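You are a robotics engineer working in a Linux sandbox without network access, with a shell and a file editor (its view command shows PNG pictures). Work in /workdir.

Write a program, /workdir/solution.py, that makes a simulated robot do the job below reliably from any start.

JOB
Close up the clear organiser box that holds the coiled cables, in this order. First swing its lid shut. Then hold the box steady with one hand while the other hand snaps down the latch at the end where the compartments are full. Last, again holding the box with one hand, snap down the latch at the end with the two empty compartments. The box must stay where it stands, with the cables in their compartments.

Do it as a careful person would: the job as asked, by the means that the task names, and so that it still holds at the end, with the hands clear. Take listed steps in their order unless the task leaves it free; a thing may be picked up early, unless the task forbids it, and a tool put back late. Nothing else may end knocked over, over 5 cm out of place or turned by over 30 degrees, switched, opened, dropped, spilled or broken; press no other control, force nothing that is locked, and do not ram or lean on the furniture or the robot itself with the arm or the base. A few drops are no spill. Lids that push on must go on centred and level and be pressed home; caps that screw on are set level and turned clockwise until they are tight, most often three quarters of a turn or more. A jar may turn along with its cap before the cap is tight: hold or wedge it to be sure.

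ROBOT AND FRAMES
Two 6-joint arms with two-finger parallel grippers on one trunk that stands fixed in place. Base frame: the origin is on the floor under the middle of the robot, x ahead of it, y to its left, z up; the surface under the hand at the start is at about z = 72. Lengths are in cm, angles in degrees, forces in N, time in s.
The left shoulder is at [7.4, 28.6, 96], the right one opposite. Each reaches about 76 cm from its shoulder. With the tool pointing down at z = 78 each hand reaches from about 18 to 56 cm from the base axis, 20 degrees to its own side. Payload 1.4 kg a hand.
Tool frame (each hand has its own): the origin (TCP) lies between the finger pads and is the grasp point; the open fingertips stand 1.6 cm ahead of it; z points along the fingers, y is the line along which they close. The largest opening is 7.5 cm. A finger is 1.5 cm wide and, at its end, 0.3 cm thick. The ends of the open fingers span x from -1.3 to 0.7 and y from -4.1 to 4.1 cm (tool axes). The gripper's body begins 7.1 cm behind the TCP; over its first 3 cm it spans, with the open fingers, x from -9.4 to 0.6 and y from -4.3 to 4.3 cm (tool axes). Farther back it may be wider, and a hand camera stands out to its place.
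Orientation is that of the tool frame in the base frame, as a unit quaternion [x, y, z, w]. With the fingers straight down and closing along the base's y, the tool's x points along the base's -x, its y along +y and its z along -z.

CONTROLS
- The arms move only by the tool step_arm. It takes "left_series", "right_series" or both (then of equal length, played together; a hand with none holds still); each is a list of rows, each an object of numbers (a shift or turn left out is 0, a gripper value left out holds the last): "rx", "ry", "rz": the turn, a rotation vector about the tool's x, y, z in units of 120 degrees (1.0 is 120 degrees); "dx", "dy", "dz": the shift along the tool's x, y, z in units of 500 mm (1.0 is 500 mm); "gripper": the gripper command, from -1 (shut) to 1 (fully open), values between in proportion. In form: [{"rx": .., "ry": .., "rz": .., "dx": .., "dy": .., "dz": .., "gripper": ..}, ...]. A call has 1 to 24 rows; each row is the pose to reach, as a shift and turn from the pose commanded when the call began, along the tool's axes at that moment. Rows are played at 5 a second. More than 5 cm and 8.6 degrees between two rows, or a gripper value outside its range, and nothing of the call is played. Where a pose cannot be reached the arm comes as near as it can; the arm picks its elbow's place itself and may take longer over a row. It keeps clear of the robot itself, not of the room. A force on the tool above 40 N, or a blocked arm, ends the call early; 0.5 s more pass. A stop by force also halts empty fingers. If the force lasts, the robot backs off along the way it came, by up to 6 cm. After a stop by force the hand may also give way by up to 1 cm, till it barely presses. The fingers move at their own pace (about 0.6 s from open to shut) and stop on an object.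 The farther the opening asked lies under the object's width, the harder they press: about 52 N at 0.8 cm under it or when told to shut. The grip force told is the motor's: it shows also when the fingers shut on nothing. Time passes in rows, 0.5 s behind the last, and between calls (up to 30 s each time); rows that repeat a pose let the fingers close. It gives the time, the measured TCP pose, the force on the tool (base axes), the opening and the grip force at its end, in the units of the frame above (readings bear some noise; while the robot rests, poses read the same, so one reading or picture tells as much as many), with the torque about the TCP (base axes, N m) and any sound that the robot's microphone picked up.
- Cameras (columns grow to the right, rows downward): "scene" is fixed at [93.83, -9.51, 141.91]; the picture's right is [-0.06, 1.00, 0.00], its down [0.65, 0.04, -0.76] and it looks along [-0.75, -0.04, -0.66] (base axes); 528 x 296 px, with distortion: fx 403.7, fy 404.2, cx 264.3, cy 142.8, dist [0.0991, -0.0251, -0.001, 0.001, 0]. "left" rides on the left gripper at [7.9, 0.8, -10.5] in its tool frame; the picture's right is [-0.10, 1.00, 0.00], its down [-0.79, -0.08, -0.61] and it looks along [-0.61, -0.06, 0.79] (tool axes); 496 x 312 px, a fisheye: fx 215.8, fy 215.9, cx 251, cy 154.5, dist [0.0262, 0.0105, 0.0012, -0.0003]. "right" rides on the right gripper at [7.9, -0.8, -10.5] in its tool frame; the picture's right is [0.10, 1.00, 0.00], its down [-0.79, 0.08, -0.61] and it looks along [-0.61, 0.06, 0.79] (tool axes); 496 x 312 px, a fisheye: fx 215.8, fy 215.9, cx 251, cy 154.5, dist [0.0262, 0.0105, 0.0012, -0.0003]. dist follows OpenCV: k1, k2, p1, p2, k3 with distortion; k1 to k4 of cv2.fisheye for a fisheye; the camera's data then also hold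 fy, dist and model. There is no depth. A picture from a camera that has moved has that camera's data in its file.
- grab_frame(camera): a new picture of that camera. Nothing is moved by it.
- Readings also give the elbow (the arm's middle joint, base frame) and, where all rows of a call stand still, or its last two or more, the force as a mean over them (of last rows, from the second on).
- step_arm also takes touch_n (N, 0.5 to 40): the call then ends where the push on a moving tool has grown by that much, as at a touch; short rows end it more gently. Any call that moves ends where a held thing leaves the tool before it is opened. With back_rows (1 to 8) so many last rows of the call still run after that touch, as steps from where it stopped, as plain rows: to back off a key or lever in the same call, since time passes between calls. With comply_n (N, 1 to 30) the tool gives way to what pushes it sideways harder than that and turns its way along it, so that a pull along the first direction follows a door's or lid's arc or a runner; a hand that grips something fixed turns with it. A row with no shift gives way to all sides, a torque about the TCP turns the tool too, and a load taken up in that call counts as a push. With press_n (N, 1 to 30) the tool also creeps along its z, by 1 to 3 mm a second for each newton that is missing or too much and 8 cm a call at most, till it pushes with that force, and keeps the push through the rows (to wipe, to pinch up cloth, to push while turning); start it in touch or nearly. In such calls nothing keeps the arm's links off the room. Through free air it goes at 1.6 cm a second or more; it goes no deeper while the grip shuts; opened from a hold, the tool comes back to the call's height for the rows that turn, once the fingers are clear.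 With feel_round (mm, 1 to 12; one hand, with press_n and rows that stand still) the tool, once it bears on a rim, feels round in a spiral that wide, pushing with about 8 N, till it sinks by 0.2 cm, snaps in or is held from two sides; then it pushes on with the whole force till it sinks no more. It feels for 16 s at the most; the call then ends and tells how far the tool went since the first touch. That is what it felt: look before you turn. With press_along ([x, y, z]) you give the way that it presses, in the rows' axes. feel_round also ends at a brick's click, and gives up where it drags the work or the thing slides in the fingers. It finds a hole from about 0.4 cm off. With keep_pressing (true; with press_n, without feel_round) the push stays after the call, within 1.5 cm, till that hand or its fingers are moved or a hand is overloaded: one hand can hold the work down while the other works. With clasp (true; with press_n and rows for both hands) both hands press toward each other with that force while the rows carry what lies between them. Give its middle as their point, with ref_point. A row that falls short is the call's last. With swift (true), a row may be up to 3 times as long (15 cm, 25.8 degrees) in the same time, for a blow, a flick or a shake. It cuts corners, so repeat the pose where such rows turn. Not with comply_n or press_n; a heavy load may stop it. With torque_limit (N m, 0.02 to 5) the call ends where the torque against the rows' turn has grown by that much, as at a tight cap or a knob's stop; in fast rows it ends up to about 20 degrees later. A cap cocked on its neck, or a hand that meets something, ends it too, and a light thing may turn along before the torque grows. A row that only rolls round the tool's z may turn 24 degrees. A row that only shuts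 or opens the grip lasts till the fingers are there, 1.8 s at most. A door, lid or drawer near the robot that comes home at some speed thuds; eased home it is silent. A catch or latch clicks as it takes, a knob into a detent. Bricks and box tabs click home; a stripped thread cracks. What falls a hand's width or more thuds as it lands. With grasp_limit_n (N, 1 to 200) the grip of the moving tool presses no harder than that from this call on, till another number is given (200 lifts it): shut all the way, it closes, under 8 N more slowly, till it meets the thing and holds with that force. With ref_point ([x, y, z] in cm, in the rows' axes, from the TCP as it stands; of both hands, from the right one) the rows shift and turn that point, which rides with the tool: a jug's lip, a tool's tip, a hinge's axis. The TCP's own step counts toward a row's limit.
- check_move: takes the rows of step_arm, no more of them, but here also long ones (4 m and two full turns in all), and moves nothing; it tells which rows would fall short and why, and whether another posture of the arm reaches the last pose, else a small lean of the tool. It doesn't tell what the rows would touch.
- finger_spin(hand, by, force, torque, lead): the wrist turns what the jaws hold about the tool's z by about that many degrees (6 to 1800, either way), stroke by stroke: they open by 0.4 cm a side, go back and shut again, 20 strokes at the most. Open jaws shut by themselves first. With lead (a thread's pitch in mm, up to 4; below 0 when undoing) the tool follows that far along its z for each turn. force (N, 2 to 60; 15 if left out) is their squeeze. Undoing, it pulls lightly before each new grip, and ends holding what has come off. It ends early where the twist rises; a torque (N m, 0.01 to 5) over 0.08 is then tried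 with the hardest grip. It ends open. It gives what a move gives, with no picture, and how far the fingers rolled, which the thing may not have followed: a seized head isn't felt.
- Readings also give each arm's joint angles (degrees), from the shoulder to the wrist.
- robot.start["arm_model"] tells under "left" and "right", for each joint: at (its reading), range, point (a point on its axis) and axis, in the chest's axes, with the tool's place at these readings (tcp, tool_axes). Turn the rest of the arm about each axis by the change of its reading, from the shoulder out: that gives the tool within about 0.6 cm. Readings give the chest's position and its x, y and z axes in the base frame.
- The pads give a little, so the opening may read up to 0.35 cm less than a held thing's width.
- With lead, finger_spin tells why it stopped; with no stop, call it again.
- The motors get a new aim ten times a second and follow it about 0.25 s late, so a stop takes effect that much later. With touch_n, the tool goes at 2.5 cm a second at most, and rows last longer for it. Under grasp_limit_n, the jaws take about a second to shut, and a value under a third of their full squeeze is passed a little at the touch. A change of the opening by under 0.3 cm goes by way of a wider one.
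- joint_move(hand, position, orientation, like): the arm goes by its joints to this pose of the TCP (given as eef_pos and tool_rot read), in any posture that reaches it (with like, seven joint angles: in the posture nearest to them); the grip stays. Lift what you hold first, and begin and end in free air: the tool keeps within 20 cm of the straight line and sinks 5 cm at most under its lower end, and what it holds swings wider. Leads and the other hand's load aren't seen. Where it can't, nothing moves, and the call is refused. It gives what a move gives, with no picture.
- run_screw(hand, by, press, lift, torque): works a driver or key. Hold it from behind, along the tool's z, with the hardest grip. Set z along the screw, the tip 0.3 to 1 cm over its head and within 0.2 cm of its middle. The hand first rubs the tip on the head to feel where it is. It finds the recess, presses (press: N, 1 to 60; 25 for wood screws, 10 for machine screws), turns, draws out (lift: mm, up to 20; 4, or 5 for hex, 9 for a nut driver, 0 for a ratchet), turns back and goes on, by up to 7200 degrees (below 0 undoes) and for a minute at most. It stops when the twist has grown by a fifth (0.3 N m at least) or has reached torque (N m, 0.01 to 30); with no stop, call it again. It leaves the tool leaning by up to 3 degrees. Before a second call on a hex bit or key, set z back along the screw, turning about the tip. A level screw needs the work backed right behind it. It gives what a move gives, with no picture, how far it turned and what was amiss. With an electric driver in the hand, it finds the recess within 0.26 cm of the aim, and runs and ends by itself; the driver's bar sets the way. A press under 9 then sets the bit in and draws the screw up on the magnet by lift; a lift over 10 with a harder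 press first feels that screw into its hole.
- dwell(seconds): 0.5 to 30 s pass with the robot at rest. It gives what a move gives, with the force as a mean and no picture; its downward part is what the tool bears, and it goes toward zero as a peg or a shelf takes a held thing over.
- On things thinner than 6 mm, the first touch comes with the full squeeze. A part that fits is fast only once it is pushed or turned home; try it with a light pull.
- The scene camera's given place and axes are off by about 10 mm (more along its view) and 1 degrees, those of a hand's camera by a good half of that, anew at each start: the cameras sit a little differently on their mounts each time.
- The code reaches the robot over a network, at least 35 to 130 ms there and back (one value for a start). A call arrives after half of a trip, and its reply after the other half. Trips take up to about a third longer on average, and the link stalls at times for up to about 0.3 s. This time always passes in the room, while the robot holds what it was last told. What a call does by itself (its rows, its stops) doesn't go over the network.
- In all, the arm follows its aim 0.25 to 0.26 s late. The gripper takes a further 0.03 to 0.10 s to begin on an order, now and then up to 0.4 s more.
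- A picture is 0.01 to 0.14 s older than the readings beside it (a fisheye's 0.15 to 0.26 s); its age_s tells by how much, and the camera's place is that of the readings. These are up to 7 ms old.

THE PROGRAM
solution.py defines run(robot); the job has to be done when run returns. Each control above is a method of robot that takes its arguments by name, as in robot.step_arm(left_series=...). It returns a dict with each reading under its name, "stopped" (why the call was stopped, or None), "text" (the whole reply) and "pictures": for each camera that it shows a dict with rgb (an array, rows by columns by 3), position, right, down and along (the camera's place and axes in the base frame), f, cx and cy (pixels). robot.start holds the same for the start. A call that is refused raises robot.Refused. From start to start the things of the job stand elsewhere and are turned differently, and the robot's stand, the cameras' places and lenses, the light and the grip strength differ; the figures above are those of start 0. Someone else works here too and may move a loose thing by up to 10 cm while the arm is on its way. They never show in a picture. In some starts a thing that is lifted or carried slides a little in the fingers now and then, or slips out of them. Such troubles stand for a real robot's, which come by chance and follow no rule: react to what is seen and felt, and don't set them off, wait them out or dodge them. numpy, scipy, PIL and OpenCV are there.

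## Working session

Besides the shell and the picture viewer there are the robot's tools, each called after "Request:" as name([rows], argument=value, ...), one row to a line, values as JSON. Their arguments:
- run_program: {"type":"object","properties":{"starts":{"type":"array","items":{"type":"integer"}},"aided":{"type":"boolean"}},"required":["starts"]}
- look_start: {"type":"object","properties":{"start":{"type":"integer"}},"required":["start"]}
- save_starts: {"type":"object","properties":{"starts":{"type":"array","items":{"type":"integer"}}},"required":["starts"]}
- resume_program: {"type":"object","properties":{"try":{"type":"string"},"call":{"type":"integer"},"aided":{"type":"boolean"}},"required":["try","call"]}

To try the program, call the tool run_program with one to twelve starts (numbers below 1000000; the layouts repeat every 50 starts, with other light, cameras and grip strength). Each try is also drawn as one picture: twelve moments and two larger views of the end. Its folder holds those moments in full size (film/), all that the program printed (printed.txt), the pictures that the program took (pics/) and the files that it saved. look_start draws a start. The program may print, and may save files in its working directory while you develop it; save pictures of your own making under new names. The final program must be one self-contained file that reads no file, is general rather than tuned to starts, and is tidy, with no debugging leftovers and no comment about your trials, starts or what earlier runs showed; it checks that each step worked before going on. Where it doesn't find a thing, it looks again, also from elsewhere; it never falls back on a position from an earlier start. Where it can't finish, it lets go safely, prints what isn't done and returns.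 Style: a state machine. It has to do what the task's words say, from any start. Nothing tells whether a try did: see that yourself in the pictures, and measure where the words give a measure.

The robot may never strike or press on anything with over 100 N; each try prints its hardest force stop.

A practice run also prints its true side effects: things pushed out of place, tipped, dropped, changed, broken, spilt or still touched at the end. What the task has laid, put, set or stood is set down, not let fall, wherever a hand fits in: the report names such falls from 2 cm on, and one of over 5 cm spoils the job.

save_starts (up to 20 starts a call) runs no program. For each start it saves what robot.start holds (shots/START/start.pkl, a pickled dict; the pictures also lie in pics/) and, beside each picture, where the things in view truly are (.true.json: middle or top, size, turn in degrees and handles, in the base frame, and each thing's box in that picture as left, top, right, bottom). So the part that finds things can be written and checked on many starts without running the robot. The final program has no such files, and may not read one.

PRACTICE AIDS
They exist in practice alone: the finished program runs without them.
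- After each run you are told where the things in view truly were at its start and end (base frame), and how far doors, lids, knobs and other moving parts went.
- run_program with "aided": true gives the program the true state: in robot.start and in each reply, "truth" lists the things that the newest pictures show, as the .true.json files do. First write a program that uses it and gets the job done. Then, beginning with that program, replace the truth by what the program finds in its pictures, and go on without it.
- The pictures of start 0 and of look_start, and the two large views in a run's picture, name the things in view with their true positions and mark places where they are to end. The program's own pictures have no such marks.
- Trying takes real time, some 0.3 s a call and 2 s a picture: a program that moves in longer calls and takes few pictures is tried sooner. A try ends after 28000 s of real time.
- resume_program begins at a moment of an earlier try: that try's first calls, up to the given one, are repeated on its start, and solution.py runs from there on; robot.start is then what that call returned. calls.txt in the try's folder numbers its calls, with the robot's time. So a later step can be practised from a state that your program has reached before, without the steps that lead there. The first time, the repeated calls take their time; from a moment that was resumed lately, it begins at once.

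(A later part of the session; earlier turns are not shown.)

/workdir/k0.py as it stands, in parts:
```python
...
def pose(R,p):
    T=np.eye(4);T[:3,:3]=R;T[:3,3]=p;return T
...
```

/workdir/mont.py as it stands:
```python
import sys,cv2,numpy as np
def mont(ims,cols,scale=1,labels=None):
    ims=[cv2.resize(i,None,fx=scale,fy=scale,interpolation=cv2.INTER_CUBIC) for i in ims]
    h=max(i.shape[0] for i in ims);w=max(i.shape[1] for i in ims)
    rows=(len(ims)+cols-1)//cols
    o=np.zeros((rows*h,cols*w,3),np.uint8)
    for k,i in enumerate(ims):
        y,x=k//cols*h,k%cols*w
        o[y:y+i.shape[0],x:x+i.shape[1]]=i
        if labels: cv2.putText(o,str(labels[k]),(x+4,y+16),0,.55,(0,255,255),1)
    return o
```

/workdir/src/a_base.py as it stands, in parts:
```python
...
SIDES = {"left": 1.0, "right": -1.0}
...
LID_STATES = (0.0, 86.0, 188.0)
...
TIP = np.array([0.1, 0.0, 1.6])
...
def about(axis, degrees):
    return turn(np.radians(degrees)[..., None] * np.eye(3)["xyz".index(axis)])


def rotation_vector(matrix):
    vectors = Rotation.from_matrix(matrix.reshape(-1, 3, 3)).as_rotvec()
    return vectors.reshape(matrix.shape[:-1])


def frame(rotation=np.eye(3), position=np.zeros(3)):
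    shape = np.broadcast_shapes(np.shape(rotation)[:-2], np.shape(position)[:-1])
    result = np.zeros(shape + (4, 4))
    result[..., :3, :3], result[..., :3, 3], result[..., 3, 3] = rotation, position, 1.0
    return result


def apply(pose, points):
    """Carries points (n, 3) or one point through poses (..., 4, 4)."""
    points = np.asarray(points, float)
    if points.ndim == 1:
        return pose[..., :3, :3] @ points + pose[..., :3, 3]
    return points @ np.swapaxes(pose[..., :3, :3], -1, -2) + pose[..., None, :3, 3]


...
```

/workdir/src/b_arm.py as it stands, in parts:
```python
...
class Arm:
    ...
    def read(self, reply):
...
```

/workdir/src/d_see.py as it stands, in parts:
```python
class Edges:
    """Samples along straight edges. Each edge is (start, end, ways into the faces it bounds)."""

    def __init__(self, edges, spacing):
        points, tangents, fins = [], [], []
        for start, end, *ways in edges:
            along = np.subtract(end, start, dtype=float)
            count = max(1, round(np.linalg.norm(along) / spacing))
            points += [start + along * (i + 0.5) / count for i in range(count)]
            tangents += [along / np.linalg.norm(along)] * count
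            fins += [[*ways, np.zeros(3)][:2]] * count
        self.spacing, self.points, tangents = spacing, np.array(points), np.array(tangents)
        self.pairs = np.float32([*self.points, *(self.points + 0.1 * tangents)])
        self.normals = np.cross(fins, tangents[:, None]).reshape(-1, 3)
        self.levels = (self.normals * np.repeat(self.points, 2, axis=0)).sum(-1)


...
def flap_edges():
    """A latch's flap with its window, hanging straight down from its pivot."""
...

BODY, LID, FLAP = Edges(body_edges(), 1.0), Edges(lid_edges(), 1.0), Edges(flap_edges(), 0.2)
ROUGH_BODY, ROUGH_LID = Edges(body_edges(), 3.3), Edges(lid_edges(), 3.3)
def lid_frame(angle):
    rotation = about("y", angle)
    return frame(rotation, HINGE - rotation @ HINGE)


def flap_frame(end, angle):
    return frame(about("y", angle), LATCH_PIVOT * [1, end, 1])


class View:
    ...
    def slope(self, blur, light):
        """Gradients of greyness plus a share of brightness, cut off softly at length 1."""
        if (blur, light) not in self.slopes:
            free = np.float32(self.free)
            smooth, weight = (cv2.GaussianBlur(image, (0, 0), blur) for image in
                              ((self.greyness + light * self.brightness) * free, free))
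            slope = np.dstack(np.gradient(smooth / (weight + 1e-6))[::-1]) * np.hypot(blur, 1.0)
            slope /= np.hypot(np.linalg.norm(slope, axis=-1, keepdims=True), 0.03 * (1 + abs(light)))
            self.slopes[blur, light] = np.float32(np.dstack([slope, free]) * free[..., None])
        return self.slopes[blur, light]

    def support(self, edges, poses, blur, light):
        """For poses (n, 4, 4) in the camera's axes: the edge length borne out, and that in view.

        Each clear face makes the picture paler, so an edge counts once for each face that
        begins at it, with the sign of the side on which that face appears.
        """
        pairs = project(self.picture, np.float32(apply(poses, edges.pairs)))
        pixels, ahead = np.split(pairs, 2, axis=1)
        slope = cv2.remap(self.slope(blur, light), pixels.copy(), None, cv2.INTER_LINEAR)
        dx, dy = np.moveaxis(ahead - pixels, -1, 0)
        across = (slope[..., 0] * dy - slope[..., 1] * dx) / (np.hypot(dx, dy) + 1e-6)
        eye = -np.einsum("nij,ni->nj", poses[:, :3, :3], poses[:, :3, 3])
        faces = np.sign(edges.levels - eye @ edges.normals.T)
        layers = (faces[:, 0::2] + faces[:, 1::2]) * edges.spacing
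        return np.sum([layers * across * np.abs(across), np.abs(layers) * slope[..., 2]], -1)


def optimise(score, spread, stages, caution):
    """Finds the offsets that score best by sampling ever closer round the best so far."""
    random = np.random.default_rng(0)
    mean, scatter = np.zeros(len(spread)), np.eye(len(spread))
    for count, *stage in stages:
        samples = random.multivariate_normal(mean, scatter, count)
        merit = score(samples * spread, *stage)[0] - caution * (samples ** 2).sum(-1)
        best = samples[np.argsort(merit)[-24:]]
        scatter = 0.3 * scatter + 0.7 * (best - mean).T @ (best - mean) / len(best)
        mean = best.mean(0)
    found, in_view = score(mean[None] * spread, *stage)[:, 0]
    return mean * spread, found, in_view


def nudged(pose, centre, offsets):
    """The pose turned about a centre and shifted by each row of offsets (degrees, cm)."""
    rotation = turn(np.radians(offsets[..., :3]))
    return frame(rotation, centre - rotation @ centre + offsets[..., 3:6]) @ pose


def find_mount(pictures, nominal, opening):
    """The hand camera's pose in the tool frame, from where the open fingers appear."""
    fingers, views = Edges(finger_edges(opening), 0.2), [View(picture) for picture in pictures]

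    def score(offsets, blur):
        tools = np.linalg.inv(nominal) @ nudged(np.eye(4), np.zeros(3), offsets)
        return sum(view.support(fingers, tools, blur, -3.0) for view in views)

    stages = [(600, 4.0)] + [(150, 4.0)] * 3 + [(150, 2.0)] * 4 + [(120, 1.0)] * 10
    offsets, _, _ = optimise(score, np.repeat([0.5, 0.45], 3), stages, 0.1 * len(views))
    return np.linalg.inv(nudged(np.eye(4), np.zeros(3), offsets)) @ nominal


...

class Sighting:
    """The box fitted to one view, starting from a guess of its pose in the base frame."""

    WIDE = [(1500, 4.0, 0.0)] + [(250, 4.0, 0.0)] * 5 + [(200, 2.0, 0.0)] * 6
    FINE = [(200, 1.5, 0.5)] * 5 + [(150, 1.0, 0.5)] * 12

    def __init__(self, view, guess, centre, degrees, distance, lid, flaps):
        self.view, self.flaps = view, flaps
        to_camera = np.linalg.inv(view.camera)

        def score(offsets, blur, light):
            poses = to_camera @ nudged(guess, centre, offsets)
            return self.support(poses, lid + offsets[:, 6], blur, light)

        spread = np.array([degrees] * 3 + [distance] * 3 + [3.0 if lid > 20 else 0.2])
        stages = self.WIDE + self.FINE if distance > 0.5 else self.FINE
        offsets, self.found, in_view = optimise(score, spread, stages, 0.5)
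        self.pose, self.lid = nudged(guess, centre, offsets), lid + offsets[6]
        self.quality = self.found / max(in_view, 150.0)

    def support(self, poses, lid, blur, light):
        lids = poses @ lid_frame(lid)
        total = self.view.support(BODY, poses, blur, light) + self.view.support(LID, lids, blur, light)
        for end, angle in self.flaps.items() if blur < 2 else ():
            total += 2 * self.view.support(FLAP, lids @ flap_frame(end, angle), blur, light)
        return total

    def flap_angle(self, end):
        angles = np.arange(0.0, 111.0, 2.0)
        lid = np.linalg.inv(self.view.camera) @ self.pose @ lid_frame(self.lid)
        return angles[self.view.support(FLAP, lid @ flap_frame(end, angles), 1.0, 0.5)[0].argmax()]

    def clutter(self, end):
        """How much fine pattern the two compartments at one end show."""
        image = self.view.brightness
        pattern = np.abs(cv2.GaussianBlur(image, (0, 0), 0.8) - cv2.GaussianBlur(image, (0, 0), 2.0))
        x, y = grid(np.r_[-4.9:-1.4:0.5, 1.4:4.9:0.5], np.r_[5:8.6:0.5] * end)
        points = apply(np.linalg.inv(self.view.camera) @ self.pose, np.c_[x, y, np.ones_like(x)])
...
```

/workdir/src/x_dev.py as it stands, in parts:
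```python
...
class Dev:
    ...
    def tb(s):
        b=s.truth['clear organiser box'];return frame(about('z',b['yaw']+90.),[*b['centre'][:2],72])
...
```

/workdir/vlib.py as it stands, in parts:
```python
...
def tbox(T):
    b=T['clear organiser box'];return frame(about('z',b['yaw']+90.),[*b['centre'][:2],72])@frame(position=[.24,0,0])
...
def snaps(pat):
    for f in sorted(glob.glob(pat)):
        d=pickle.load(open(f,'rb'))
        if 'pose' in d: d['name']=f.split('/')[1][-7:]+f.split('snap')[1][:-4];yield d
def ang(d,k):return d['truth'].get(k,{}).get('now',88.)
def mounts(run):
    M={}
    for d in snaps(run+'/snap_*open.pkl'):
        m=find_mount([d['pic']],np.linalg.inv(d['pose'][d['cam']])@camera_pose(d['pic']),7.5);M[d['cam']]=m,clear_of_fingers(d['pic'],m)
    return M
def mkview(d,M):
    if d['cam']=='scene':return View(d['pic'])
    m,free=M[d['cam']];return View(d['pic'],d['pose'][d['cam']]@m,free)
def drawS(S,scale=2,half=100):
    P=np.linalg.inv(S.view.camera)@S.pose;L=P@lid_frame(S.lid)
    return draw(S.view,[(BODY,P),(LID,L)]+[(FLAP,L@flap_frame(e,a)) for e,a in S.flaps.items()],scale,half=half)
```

View /workdir/v/a.png

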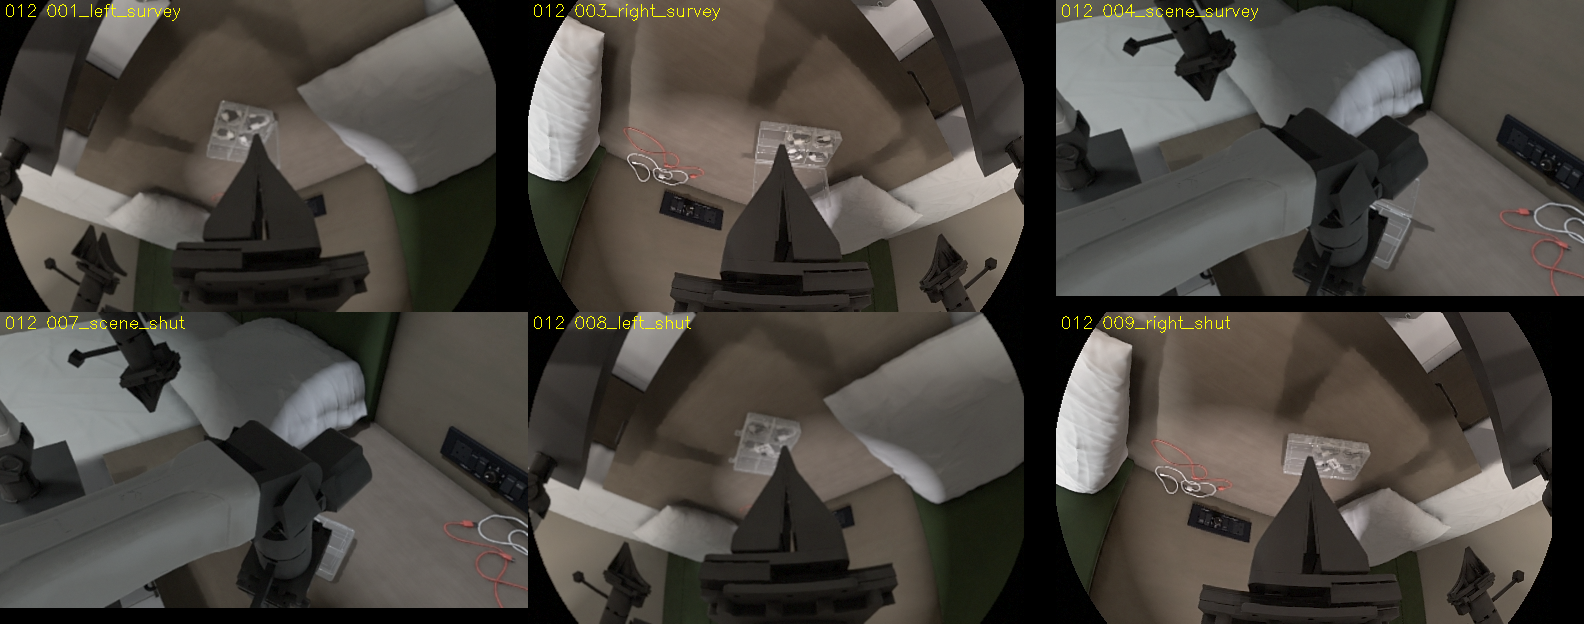

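```bash
cd /workdir; python - <<'EOF'
s=open('src/d_see.py').read()
i=s.index('class Sighting');j=s.index('    def flap_angle')
s=s[:i]+'''class Sighting:
    """The box fitted to one view, starting from a guess of its pose in the base frame."""

    WIDE = [(4000, 8.0, 0.0)] + [(600, 8.0, 0.0)] * 3 + [(400, 4.0, 0.0)] * 5 + [(250, 2.0, 0.0)] * 6
    FINE = [(200, 1.5, 0.5)] * 5 + [(150, 1.0, 0.5)] * 12

    def __init__(self, view, guess, centre, degrees, distance, lid, flaps):
        self.view, self.flaps = view, flaps
        to_camera = np.linalg.inv(view.camera)

        def score(offsets, blur, light):
            poses = to_camera @ nudged(guess, centre, offsets)
            return self.support(poses, lid + offsets[:, 6], blur, light)

        spread = np.array([degrees] * 3 + [distance] * 3 + [3.0 if lid > 20 else 0.2])
        stages = self.WIDE + self.FINE if distance > 0.5 else self.FINE
        offsets, self.found, in_view = optimise(score, spread, stages, 0.5)
        self.pose, self.lid = nudged(guess, centre, offsets), lid + offsets[6]
        self.quality = self.found / max(in_view, 150.0)

    def support(self, poses, lid, blur, light):
        lids = poses @ lid_frame(lid)
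        if blur > 2:
            parts = [(ROUGH_BODY, poses), (ROUGH_LID, lids)]
        else:
            parts = [(BODY, poses), (LID, lids)]
            parts += [(FLAP, lids @ flap_frame(*flap)) for flap in self.flaps.items()]
        return sum(self.view.support(*part, blur, light) for part in parts)

'''+s[j:]
s=s.replace("def __init__(self, edges, spacing):","def __init__(self, edges, spacing, weight=1.0):").replace("self.spacing, self.points, tangents = spacing, np","self.weight, self.points, tangents = weight * spacing, np").replace("* edges.spacing","* edges.weight").replace("Edges(flap_edges(), 0.2)","Edges(flap_edges(), 0.2, 2.0)")
open('src/d_see.py','w').write(s)
EOF
cat > t9.py <<'EOF'
exec(open('vlib.py').read())
rng=np.random.default_rng(0);ims=[];lab=[]
for r in sorted(glob.glob('runs/01[12]*')):
    M=mounts(r)
    for d in snaps(r+'/snap_*.pkl'):
        if d['tag'] not in sys.argv[1].split(','):continue
        v=mkview(d,M);tb=tbox(d['truth']);tip=apply(d['pose'][d['cam']],TIP);lid=ang(d,'organiser box lid');fl={1:ang(d,'left organiser box latch'),-1:ang(d,'right organiser box latch')};t0=time.time()
        S=[Sighting(v,tb,tip,3.,2.,l,fl) for l in LID_STATES];k=np.argmin([abs(l-lid) for l in LID_STATES]);s=S[k];T=lambda s:apply(np.linalg.inv(s.pose),tip)
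        o=f"{d['name']} lid {lid:.0f}/{s.lid:.0f} err {T(s)-apply(np.linalg.inv(tb),tip)} "+' '.join(f'{x.found:.0f}/{x.quality:.2f}' for x in S)+f' t{(time.time()-t0)/3:.1f} |'
        for dist in(2,2,4,4,4,6,6,10):
            a=rng.uniform(0,7);g=tb@frame(about('z',rng.uniform(-6,6)),[dist*np.cos(a),dist*np.sin(a),0])
            x=Sighting(v,g,tip,3.,2.,LID_STATES[k],fl);e=np.linalg.norm(T(x)-T(s));o+=f' {e:.1f}'+(f'({x.quality:.2f})' if e>.5 else '')
        print(o,flush=True);ims.append(drawS(s,1.6,120));lab.append(d['name'])
cv2.imwrite('v/'+sys.argv[2],mont(ims,4,1,lab))
EOF
(python t9.py hook a.png > o1 & python t9.py approach,pulled b.png > o2; wait; cat o1 o2)
```

```text
start14_005_left_hook lid 86/89 err [ 0.94  0.24 -0.78] 150/0.38 222/0.60 143/0.50 t0.9 | 0.0 0.0 0.0 0.0 0.0 0.0 0.0 0.5
_start3_005_right_hook lid 86/84 err [ 1.05  0.05 -2.94] 140/0.38 133/0.44 95/0.29 t0.8 | 2.4(0.39) 0.3 0.1 0.1 0.4 0.0 0.4 0.4
_start0_005_right_hook lid 86/89 err [ 0.75 -0.3  -2.19] 131/0.33 148/0.42 102/0.37 t0.8 | 0.0 0.0 0.0 0.7(0.42) 0.7(0.42) 0.7(0.42) 0.0 3.0(0.36)
start15_005_left_hook lid 86/89 err [ 0.75 -0.42 -0.82] 148/0.37 178/0.50 102/0.34 t0.7 | 0.0 2.0(0.50) 0.2 0.3 0.2 0.2 0.3 0.1
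start19_005_right_hook lid 89/89 err [-0.1  -1.2  -1.68] 104/0.28 88/0.37 80/0.24 t0.7 | 0.0 0.5 0.0 0.0 0.0 0.0 0.5 0.5
start32_005_left_hook lid 86/87 err [-0.28  0.57  0.09] 118/0.32 179/0.57 116/0.35 t0.7 | 0.0 0.0 0.1 0.0 0.1 0.1 0.0 0.0
start52_005_right_hook lid 86/82 err [-1.46 -0.88  0.22] 125/0.34 114/0.35 80/0.22 t0.7 | 3.7(0.26) 0.0 1.1(0.36) 0.0 0.0 1.5(0.36) 0.0 10.7(0.11)
_start7_005_right_hook lid 86/85 err [-0.57  0.75 -0.77] 101/0.25 134/0.36 90/0.33 t0.9 | 0.0 0.2 0.6(0.33) 0.1 0.0 0.0 0.0 0.1
start14_006_left_pulled lid -0/-0 err [ 0.93  0.16 -0.63] 199/0.50 166/0.42 127/0.44 t0.9 | 0.0 0.0 0.0 0.0 0.0 2.4(0.47) 2.5(0.50) 0.6(0.48)
start14_010_left_approach lid -0/-0 err [ 0.31  0.86 -0.23] 178/0.46 96/0.33 124/0.44 t0.7 | 0.1 0.0 0.0 0.0 0.1 0.1 0.1 0.1
start14_016_right_approach lid -0/-0 err [-0.3  -0.76 -0.21] 124/0.43 80/0.24 80/0.24 t0.8 | 0.0 0.1 0.1 0.1 0.1 0.1 0.1 0.1
_start3_006_right_pulled lid -0/-0 err [-0.53  0.35  1.01] 144/0.40 106/0.39 75/0.23 t0.7 | 0.7(0.41) 0.4 0.4 0.8(0.41) 0.8(0.41) 0.9(0.41) 3.5(0.45) 0.6(0.41)
_start3_010_left_approach lid -0/-0 err [-0.17  0.96 -0.13] 155/0.46 75/0.26 125/0.42 t0.7 | 0.0 0.0 0.1 0.0 0.0 0.0 1.2(0.38) 0.0
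_start0_006_right_pulled lid -0/-0 err [ 0.84 -0.38 -0.79] 174/0.45 91/0.31 88/0.33 t0.7 | 0.0 0.0 0.0 0.0 0.0 0.1 0.1 0.1
_start0_010_left_approach lid -0/-0 err [-0.31  0.21 -0.04] 135/0.44 79/0.28 113/0.42 t0.9 | 0.0 0.0 0.0 0.0 0.0 0.0 0.0 0.0
_start0_016_right_approach lid -0/-0 err [ 0.38 -0.55  0.16] 132/0.47 72/0.29 107/0.42 t0.7 | 0.0 0.1 0.0 0.0 0.0 0.1 0.1 0.1
start15_006_left_pulled lid -0/-0 err [ 0.86  0.51 -0.73] 195/0.52 146/0.39 115/0.38 t0.8 | 1.0(0.48) 0.0 0.1 0.0 0.1 0.4 0.0 0.0
start15_010_left_approach lid -0/-0 err [0.18 0.92 0.05] 132/0.38 75/0.24 138/0.47 t0.8 | 0.0 0.0 0.0 0.0 0.2 0.2 0.2 15.7(0.21)
start19_006_right_pulled lid 188/188 err [ 0.23 -0.8  -2.16] 119/0.32 75/0.27 140/0.42 t0.8 | 0.1 0.0 0.0 0.0 0.0 0.0 0.1 10.7(0.17)
start19_010_left_approach lid 188/188 err [-0.47  1.07 -0.99] 140/0.39 115/0.37 193/0.62 t0.8 | 0.0 0.0 0.0 0.0 0.0 0.0 0.0 0.0
start32_006_left_pulled lid -0/-0 err [-1.8   0.09  0.01] 179/0.44 106/0.37 133/0.38 t0.7 | 1.4(0.50) 1.4(0.50) 1.3(0.50) 0.0 1.5(0.50) 1.4(0.50) 1.5(0.50) 0.1
start32_010_left_approach lid -0/-0 err [-0.24  0.31  0.07] 149/0.48 62/0.24 122/0.43 t0.7 | 0.0 0.0 0.0 0.0 0.0 0.0 0.0 0.0
start52_006_right_pulled lid -0/-0 err [-0.22 -0.23  0.6 ] 153/0.41 87/0.34 79/0.24 t0.7 | 0.0 0.1 0.1 0.1 0.1 0.1 0.1 0.1
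start52_010_left_approach lid -0/-0 err [0.69 0.05 1.21] 133/0.35 99/0.34 103/0.35 t0.7 | 1.3(0.44) 0.0 1.3(0.44) 0.0 1.1(0.43) 0.0 1.3(0.44) 0.0
_start7_006_right_pulled lid -0/-0 err [-0.49  0.61 -0.08] 124/0.34 79/0.25 88/0.32 t0.7 | 0.4 0.0 0.0 0.4 2.1(0.38) 2.0(0.38) 2.1(0.38) 0.0
_start7_010_left_approach lid -0/-0 err [-0.52 -0.68  2.21] 130/0.46 71/0.24 105/0.41 t0.7 | 3.3(0.35) 1.9(0.34) 0.0 0.3 3.4(0.35) 0.0 0.0 0.0
_start7_016_right_approach lid -0/-0 err [-0.18 -0.08 -0.01] 150/0.45 86/0.29 114/0.40 t0.7 | 0.1 0.0 0.1 0.0 0.1 0.1 0.1 16.0(0.20)
```

View /workdir/v/a.png

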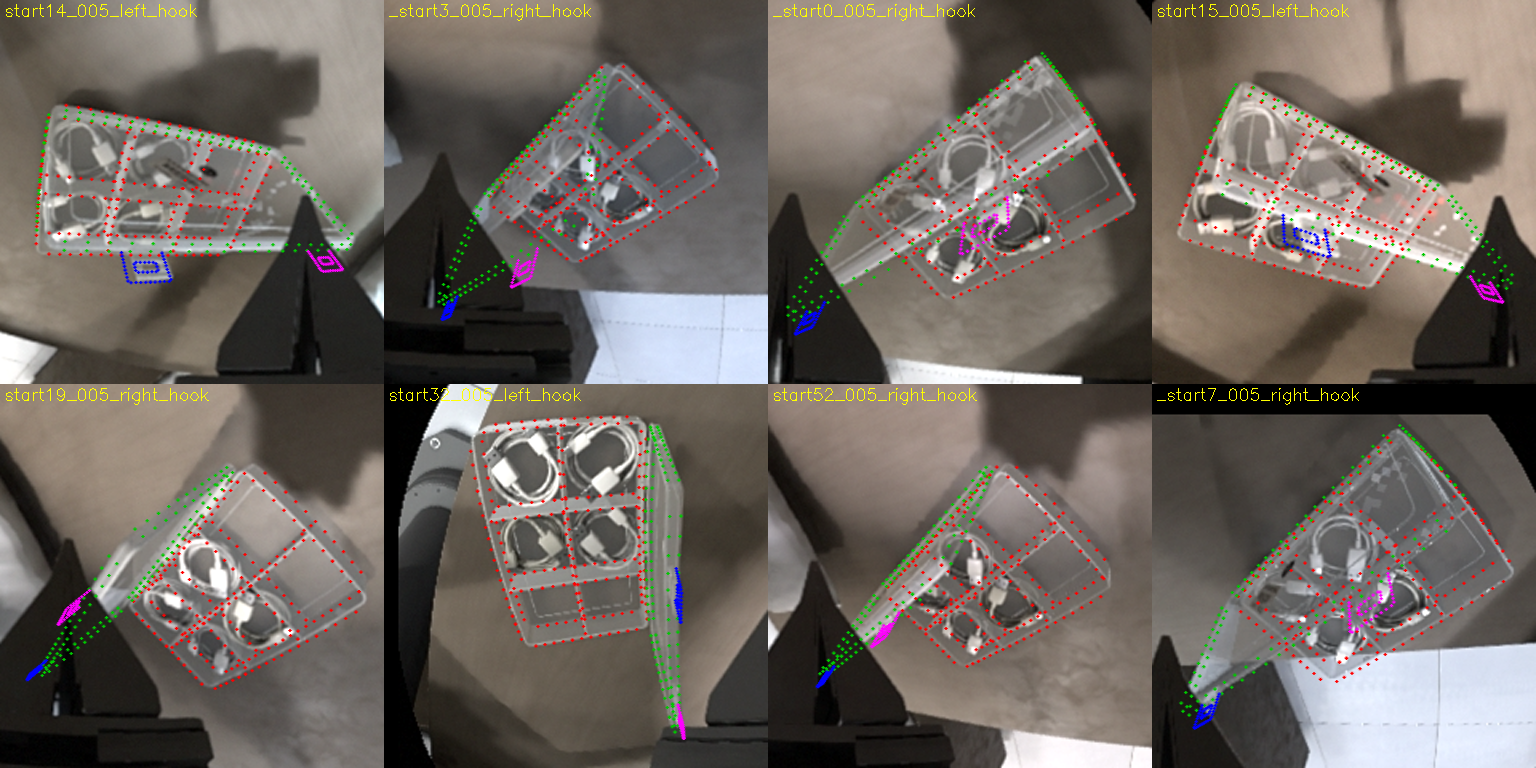

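```bash
cd /workdir; python - <<'EOF'
s=open('src/d_see.py').read()
i=s.index('def optimise');j=s.index('def nudged')
s=s[:i]+'''def optimise(score, spread, stages, caution):
    """Differential evolution of offsets round zero. A stage is (size, rounds, *score's settings)."""
    random = np.random.default_rng(0)
    members = random.normal(size=(stages[0][0], len(spread)))
    for size, rounds, *settings in stages:
        def merit(offsets):
            return score(offsets * spread, *settings)[0] - caution * (offsets ** 2).sum(-1)

        members, merits = members[:size], merit(members[:size])
        for _ in range(rounds):
            leaders = members[random.choice(np.argsort(-merits)[:size // GREED], size)]
            trials = members + random.uniform(0.3, 0.9, (size, 1)) * (
                leaders - members + random.permutation(members) - random.permutation(members))
            gains = merit(trials) - merits
            members[gains > 0], merits = trials[gains > 0], merits + np.maximum(gains, 0)
        members = members[np.argsort(-merits)]
    found, in_view = score(members[:1] * spread, *settings)[:, 0]
    return members[0] * spread, found, in_view
GREED=8

'''+s[j:]
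s=s.replace("stages = [(600, 4.0)] + [(150, 4.0)] * 3 + [(150, 2.0)] * 4 + [(120, 1.0)] * 10","stages = [(400, 2, 4.0), (100, 10, 2.0), (60, 30, 1.0)]")
i=s.index('    WIDE =');j=s.index('    def __init__(self, view, guess')
s=s[:i]+'''    WIDE = [(4000, 0, 8.0, 0.0), (600, 6, 8.0, 0.0), (400, 10, 4.0, 0.3)]
    FINE = [(300, 20, 2.0, 0.5), (100, 35, 1.0, 0.5)]

'''+s[j:]
open('src/d_see.py','w').write(s)
s=open('t9.py').read()
s=s.replace("for dist in(2,2,4,4,4,6,6,10)","for dist in(2,2,4,4,6)").replace("S=[Sighting(v,tb,tip,3.,2.,l,fl) for l in LID_STATES];k=np.argmin([abs(l-lid) for l in LID_STATES]);s=S[k]","k=np.argmin([abs(l-lid) for l in LID_STATES]);s=Sighting(v,tb,tip,3.,2.,LID_STATES[k],fl);S=[s]").replace("(time.time()-t0)/3","time.time()-t0")
open('t9.py','w').write(s)
EOF
(python t9.py hook,pulled a.png > o1 & python t9.py approach b.png > o2; wait; cat o1 o2)
```

```text
start14_005_left_hook lid 86/89 err [ 0.97  0.23 -0.79] 222/0.60 t1.4 | 0.0 0.0 0.0 0.0 0.0
start14_006_left_pulled lid -0/-0 err [ 0.94  0.16 -0.63] 199/0.50 t1.4 | 2.5(0.50) 2.5(0.50) 2.5(0.50) 0.0 0.0
_start3_005_right_hook lid 86/84 err [ 0.97  0.04 -2.73] 135/0.45 t1.4 | 3.2(0.41) 0.3 0.1 0.0 0.0
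_start3_006_right_pulled lid -0/-0 err [0.2  0.52 1.03] 148/0.41 t1.4 | 0.1 0.0 0.1 0.1 0.3
_start0_005_right_hook lid 86/85 err [ 0.92 -0.29 -2.58] 152/0.43 t1.3 | 0.6(0.43) 0.0 0.1 0.0 0.0
_start0_006_right_pulled lid -0/-0 err [ 1.9  -0.36 -1.71] 187/0.48 t1.4 | 0.0 0.0 0.0 0.0 0.0
start15_005_left_hook lid 86/89 err [ 0.95 -0.4  -0.88] 179/0.50 t1.4 | 0.0 0.0 0.0 0.0 0.1
start15_006_left_pulled lid -0/-0 err [ 0.86  0.5  -0.74] 196/0.53 t1.4 | 0.0 0.0 0.0 0.0 0.0
start19_005_right_hook lid 89/93 err [ 0.56 -2.28 -0.31] 89/0.36 t1.2 | 0.5 2.0(0.37) 0.4 2.0(0.37) 0.5
start19_006_right_pulled lid 188/188 err [ 0.26 -0.81 -2.17] 140/0.42 t1.4 | 0.0 0.0 0.0 0.1 0.1
start32_005_left_hook lid 86/87 err [-0.25  0.55  0.09] 180/0.57 t1.4 | 0.0 0.0 0.0 0.1 0.1
start32_006_left_pulled lid -0/-0 err [-1.8   0.08  0.01] 179/0.44 t1.5 | 0.0 0.0 0.0 0.0 0.0
start52_005_right_hook lid 86/85 err [-0.7  -0.96 -0.74] 116/0.37 t1.2 | 0.1 0.1 0.1 0.1 0.1
start52_006_right_pulled lid -0/-0 err [-0.31 -0.25  0.62] 155/0.42 t1.4 | 0.0 0.0 0.0 0.0 0.0
_start7_005_right_hook lid 86/84 err [-0.52  0.75 -0.11] 123/0.33 t1.4 | 0.0 0.0 2.0(0.35) 0.0 2.0(0.35)
_start7_006_right_pulled lid -0/-0 err [ 1.24 -0.25 -0.78] 130/0.38 t1.3 | 1.0(0.37) 0.0 0.0 0.0 0.9(0.36)
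start14_010_left_approach lid -0/-0 err [ 0.32  0.87 -0.23] 178/0.46 t1.6 | 0.0 0.0 0.0 0.0 0.0
start14_016_right_approach lid -0/-0 err [-0.29 -0.79 -0.19] 124/0.43 t1.5 | 0.0 0.0 0.0 0.0 0.0
_start3_010_left_approach lid -0/-0 err [-0.17  0.95 -0.12] 155/0.46 t1.5 | 0.0 0.0 0.0 0.0 0.0
_start0_010_left_approach lid -0/-0 err [-0.31  0.21 -0.04] 136/0.44 t1.2 | 0.0 0.0 0.0 0.0 0.0
_start0_016_right_approach lid -0/-0 err [ 0.38 -0.56  0.17] 132/0.47 t1.4 | 0.0 0.0 0.1 0.1 0.1
start15_010_left_approach lid -0/-0 err [0.15 0.95 0.05] 132/0.38 t1.4 | 0.0 0.0 0.2 0.1 0.3
start19_010_left_approach lid 188/188 err [-0.46  1.07 -0.98] 193/0.62 t1.6 | 0.0 0.0 0.0 0.0 0.0
start32_010_left_approach lid -0/-0 err [-0.26  0.31  0.08] 149/0.48 t1.2 | 0.0 0.0 0.0 0.0 0.0
start52_010_left_approach lid -0/-0 err [-0.12 -0.3   0.35] 149/0.44 t1.4 | 0.0 0.0 0.1 0.0 0.1
_start7_010_left_approach lid -0/-0 err [-0.24 -0.28  2.71] 123/0.42 t1.3 | 0.6(0.45) 0.5 0.7(0.46) 0.6(0.44) 0.0
_start7_016_right_approach lid -0/-0 err [-0.23 -0.05 -0.05] 150/0.45 t1.5 | 0.1 0.1 0.1 0.1 0.1
```

View /workdir/v/a.png

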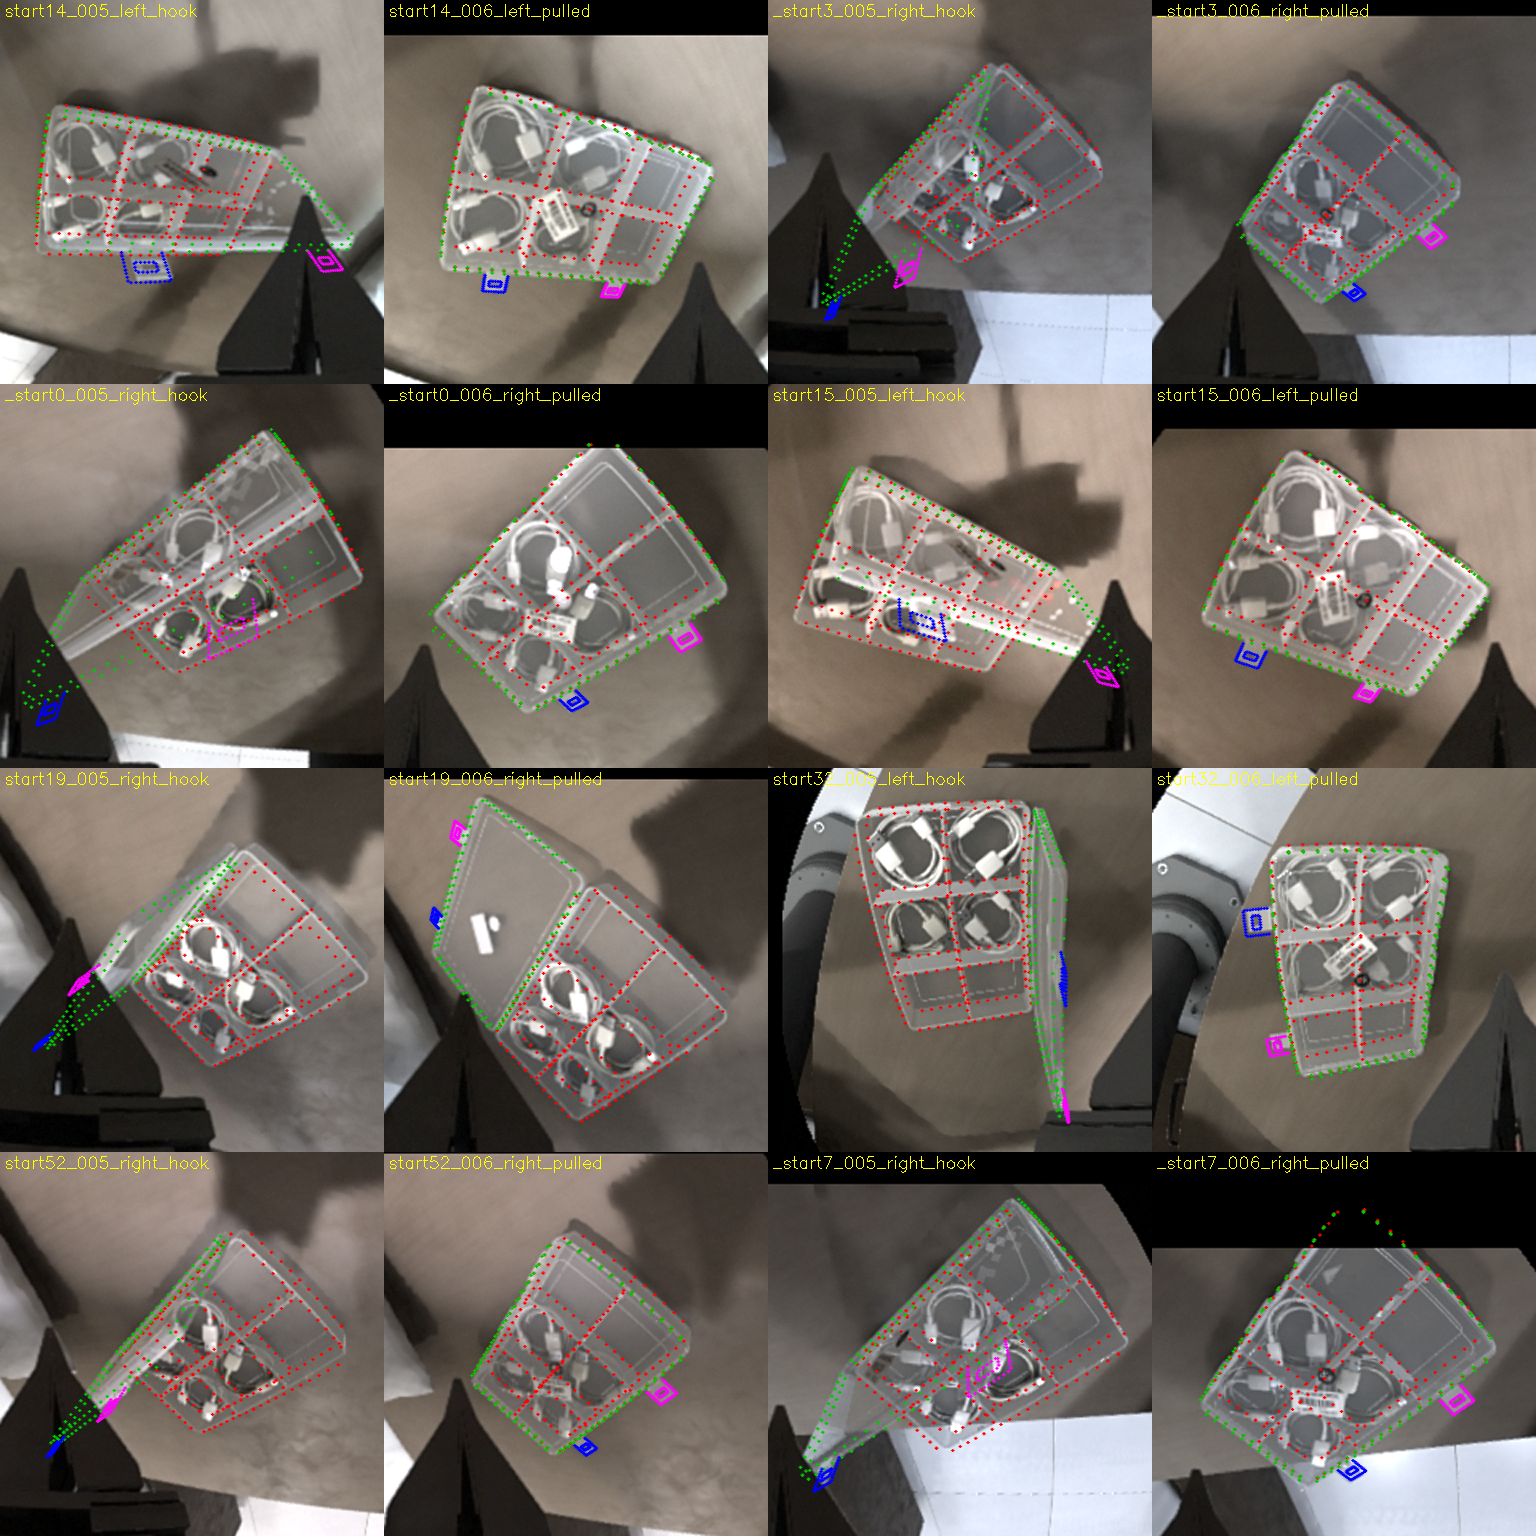

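```bash
cd /workdir; python - <<'EOF'
s=open('src/d_see.py').read()
s=s.replace("0.03 * (1 + abs(light))","G0 * (1 + abs(light))").replace("GREED=8","GREED=8;G0=.03;CAUTION=.5;POW=1").replace("stages, 0.5)","stages, CAUTION)").replace("across * np.abs(across),","across * np.abs(across) ** POW,")
open('src/d_see.py','w').write(s)
EOF
cat > t10.py <<'EOF'
exec(open('vlib.py').read())
G=[]
for r in sorted(glob.glob('runs/01[12]*')):
    M=mounts(r);D=list(snaps(r+'/snap_*.pkl'))
    for side in SIDES:
        for kind,tags in(('hook',('hook','pulled')),('latch',('approach','hover','check'))):
            g=[(d,M) for d in D if d['tag'] in tags and d['cam']==side]
            if len(g)>1:G.append((kind,g))
for G0,l1,l2,b2,CAUTION,POW in eval(sys.argv[1]):
    Sighting.WIDE=[(2000,0,8.,0.),(400,4,8.,0.),(300,8,4.,l1)];Sighting.FINE=[(250,18,2.,l2),(100,30,b2,l2)]
    out={'hook':[],'latch':[]}
    for kind,g in G:
        E=[]
        for d,M in g:
            tb=tbox(d['truth']);tip=apply(d['pose'][d['cam']],TIP);lid=ang(d,'organiser box lid');fl={1:ang(d,'left organiser box latch'),-1:ang(d,'right organiser box latch')}
            s=Sighting(mkview(d,M),tb,tip,3.,2.,min(LID_STATES,key=lambda l:abs(l-lid)),fl)
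            E.append(np.r_[apply(np.linalg.inv(s.pose),tip)-apply(np.linalg.inv(tb),tip),np.degrees(rotation_vector(s.pose[:3,:3]@tb[:3,:3].T))])
        for e in E[1:]:out[kind].append([np.linalg.norm((e-E[0])[:3]),np.linalg.norm((e-E[0])[3:])])
    print(G0,l1,l2,b2,CAUTION,POW,*[f'{k} {np.mean(v,0)} {np.round(np.array(v)[:,0],1)}' for k,v in out.items()],flush=True)
EOF
export OMP_NUM_THREADS=1 OPENBLAS_NUM_THREADS=1
(python t10.py "[(.03,.3,.5,1.,.5,1),(.03,.3,.5,1.,2,1),(.06,.3,.5,1.,1,1),(.03,.5,1.5,1.,1,1),(.06,.5,1.5,1.,1,1),(.03,.5,.5,1.,1,0)]" > o1 & python t10.py "[(.03,.3,.2,1.,1,1),(.06,.5,4,1.,1,1),(.06,.5,1.5,.7,1,1),(.12,.5,1.,.7,.5,0),(.015,.5,1,.7,1,3),(.06,.5,1.,.7,1,0)]" > o2; wait; cat o1 o2)
```

```text
0.03 0.3 0.5 1.0 0.5 1 hook [1.7  3.51] [0.2 3.9 1.3 0.9 2.3 1.6 1.5 1.9] latch [0.23 1.2 ] [0.1 0.2 0.2 0.2 0.3 0.2 0.1 0.2 0.3 0.1 0.4]
0.03 0.3 0.5 1.0 2 1 hook [0.82 1.67] [0.2 2.  0.9 1.1 0.7 0.3 1.2 0.2] latch [0.22 0.97] [0.1 0.1 0.3 0.2 0.3 0.2 0.2 0.4 0.2 0.1 0.4]
0.06 0.3 0.5 1.0 1 1 hook [1.39 2.97] [0.2 3.4 1.9 1.3 0.9 0.3 1.4 1.7] latch [0.25 0.89] [0.1 0.1 0.3 0.2 0.3 0.1 0.2 0.3 0.7 0.1 0.5]
0.03 0.5 1.5 1.0 1 1 hook [1.16 2.1 ] [0.2 1.  1.8 1.  2.1 0.6 1.5 1.1] latch [0.23 1.21] [0.1 0.2 0.3 0.1 0.4 0.1 0.1 0.4 0.2 0.1 0.4]
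0.06 0.5 1.5 1.0 1 1 hook [1.28 2.51] [0.2 1.7 1.6 1.1 2.  0.4 1.5 1.7] latch [0.21 1.03] [0.1 0.  0.2 0.2 0.4 0.1 0.2 0.2 0.2 0.1 0.5]
0.03 0.5 0.5 1.0 1 0 hook [0.76 1.92] [0.3 0.7 1.  1.  0.5 0.2 1.6 0.7] latch [0.22 1.15] [0.1 0.1 0.3 0.2 0.3 0.1 0.3 0.3 0.2 0.2 0.3]
0.03 0.3 0.2 1.0 1 1 hook [1.31 2.73] [0.2 3.8 1.4 1.2 0.5 0.4 1.3 1.6] latch [0.22 0.98] [0.1 0.  0.3 0.2 0.3 0.2 0.2 0.4 0.2 0.1 0.4]
0.06 0.5 4 1.0 1 1 hook [1.02 2.13] [0.3 1.1 1.6 1.  2.  0.4 1.5 0.4] latch [0.22 1.05] [0.1 0.1 0.3 0.2 0.4 0.1 0.2 0.1 0.5 0.1 0.4]
0.06 0.5 1.5 0.7 1 1 hook [1.31 2.38] [0.2 1.7 1.8 1.  2.3 0.3 1.5 1.7] latch [0.26 1.08] [0.1 0.1 0.2 0.2 0.4 0.1 0.2 0.2 0.7 0.1 0.5]
0.12 0.5 1.0 0.7 0.5 0 hook [1.27 2.35] [0.2 1.5 1.6 1.1 2.2 0.3 1.5 1.7] latch [0.27 1.08] [0.1 0.1 0.2 0.2 0.4 0.1 0.2 0.2 0.7 0.1 0.6]
0.015 0.5 1 0.7 1 3 hook [1.22 2.15] [0.2 1.  1.8 1.  2.1 0.6 1.5 1.7] latch [0.25 1.13] [0.2 0.1 0.2 0.2 0.4 0.1 0.1 0.5 0.2 0.1 0.4]
0.06 0.5 1.0 0.7 1 0 hook [1.03 1.69] [0.2 1.  1.1 1.  2.2 0.2 1.5 1. ] latch [0.27 1.21] [0.1 0.1 0.3 0.2 0.3 0.2 0.3 0.3 0.7 0.1 0.5]
```

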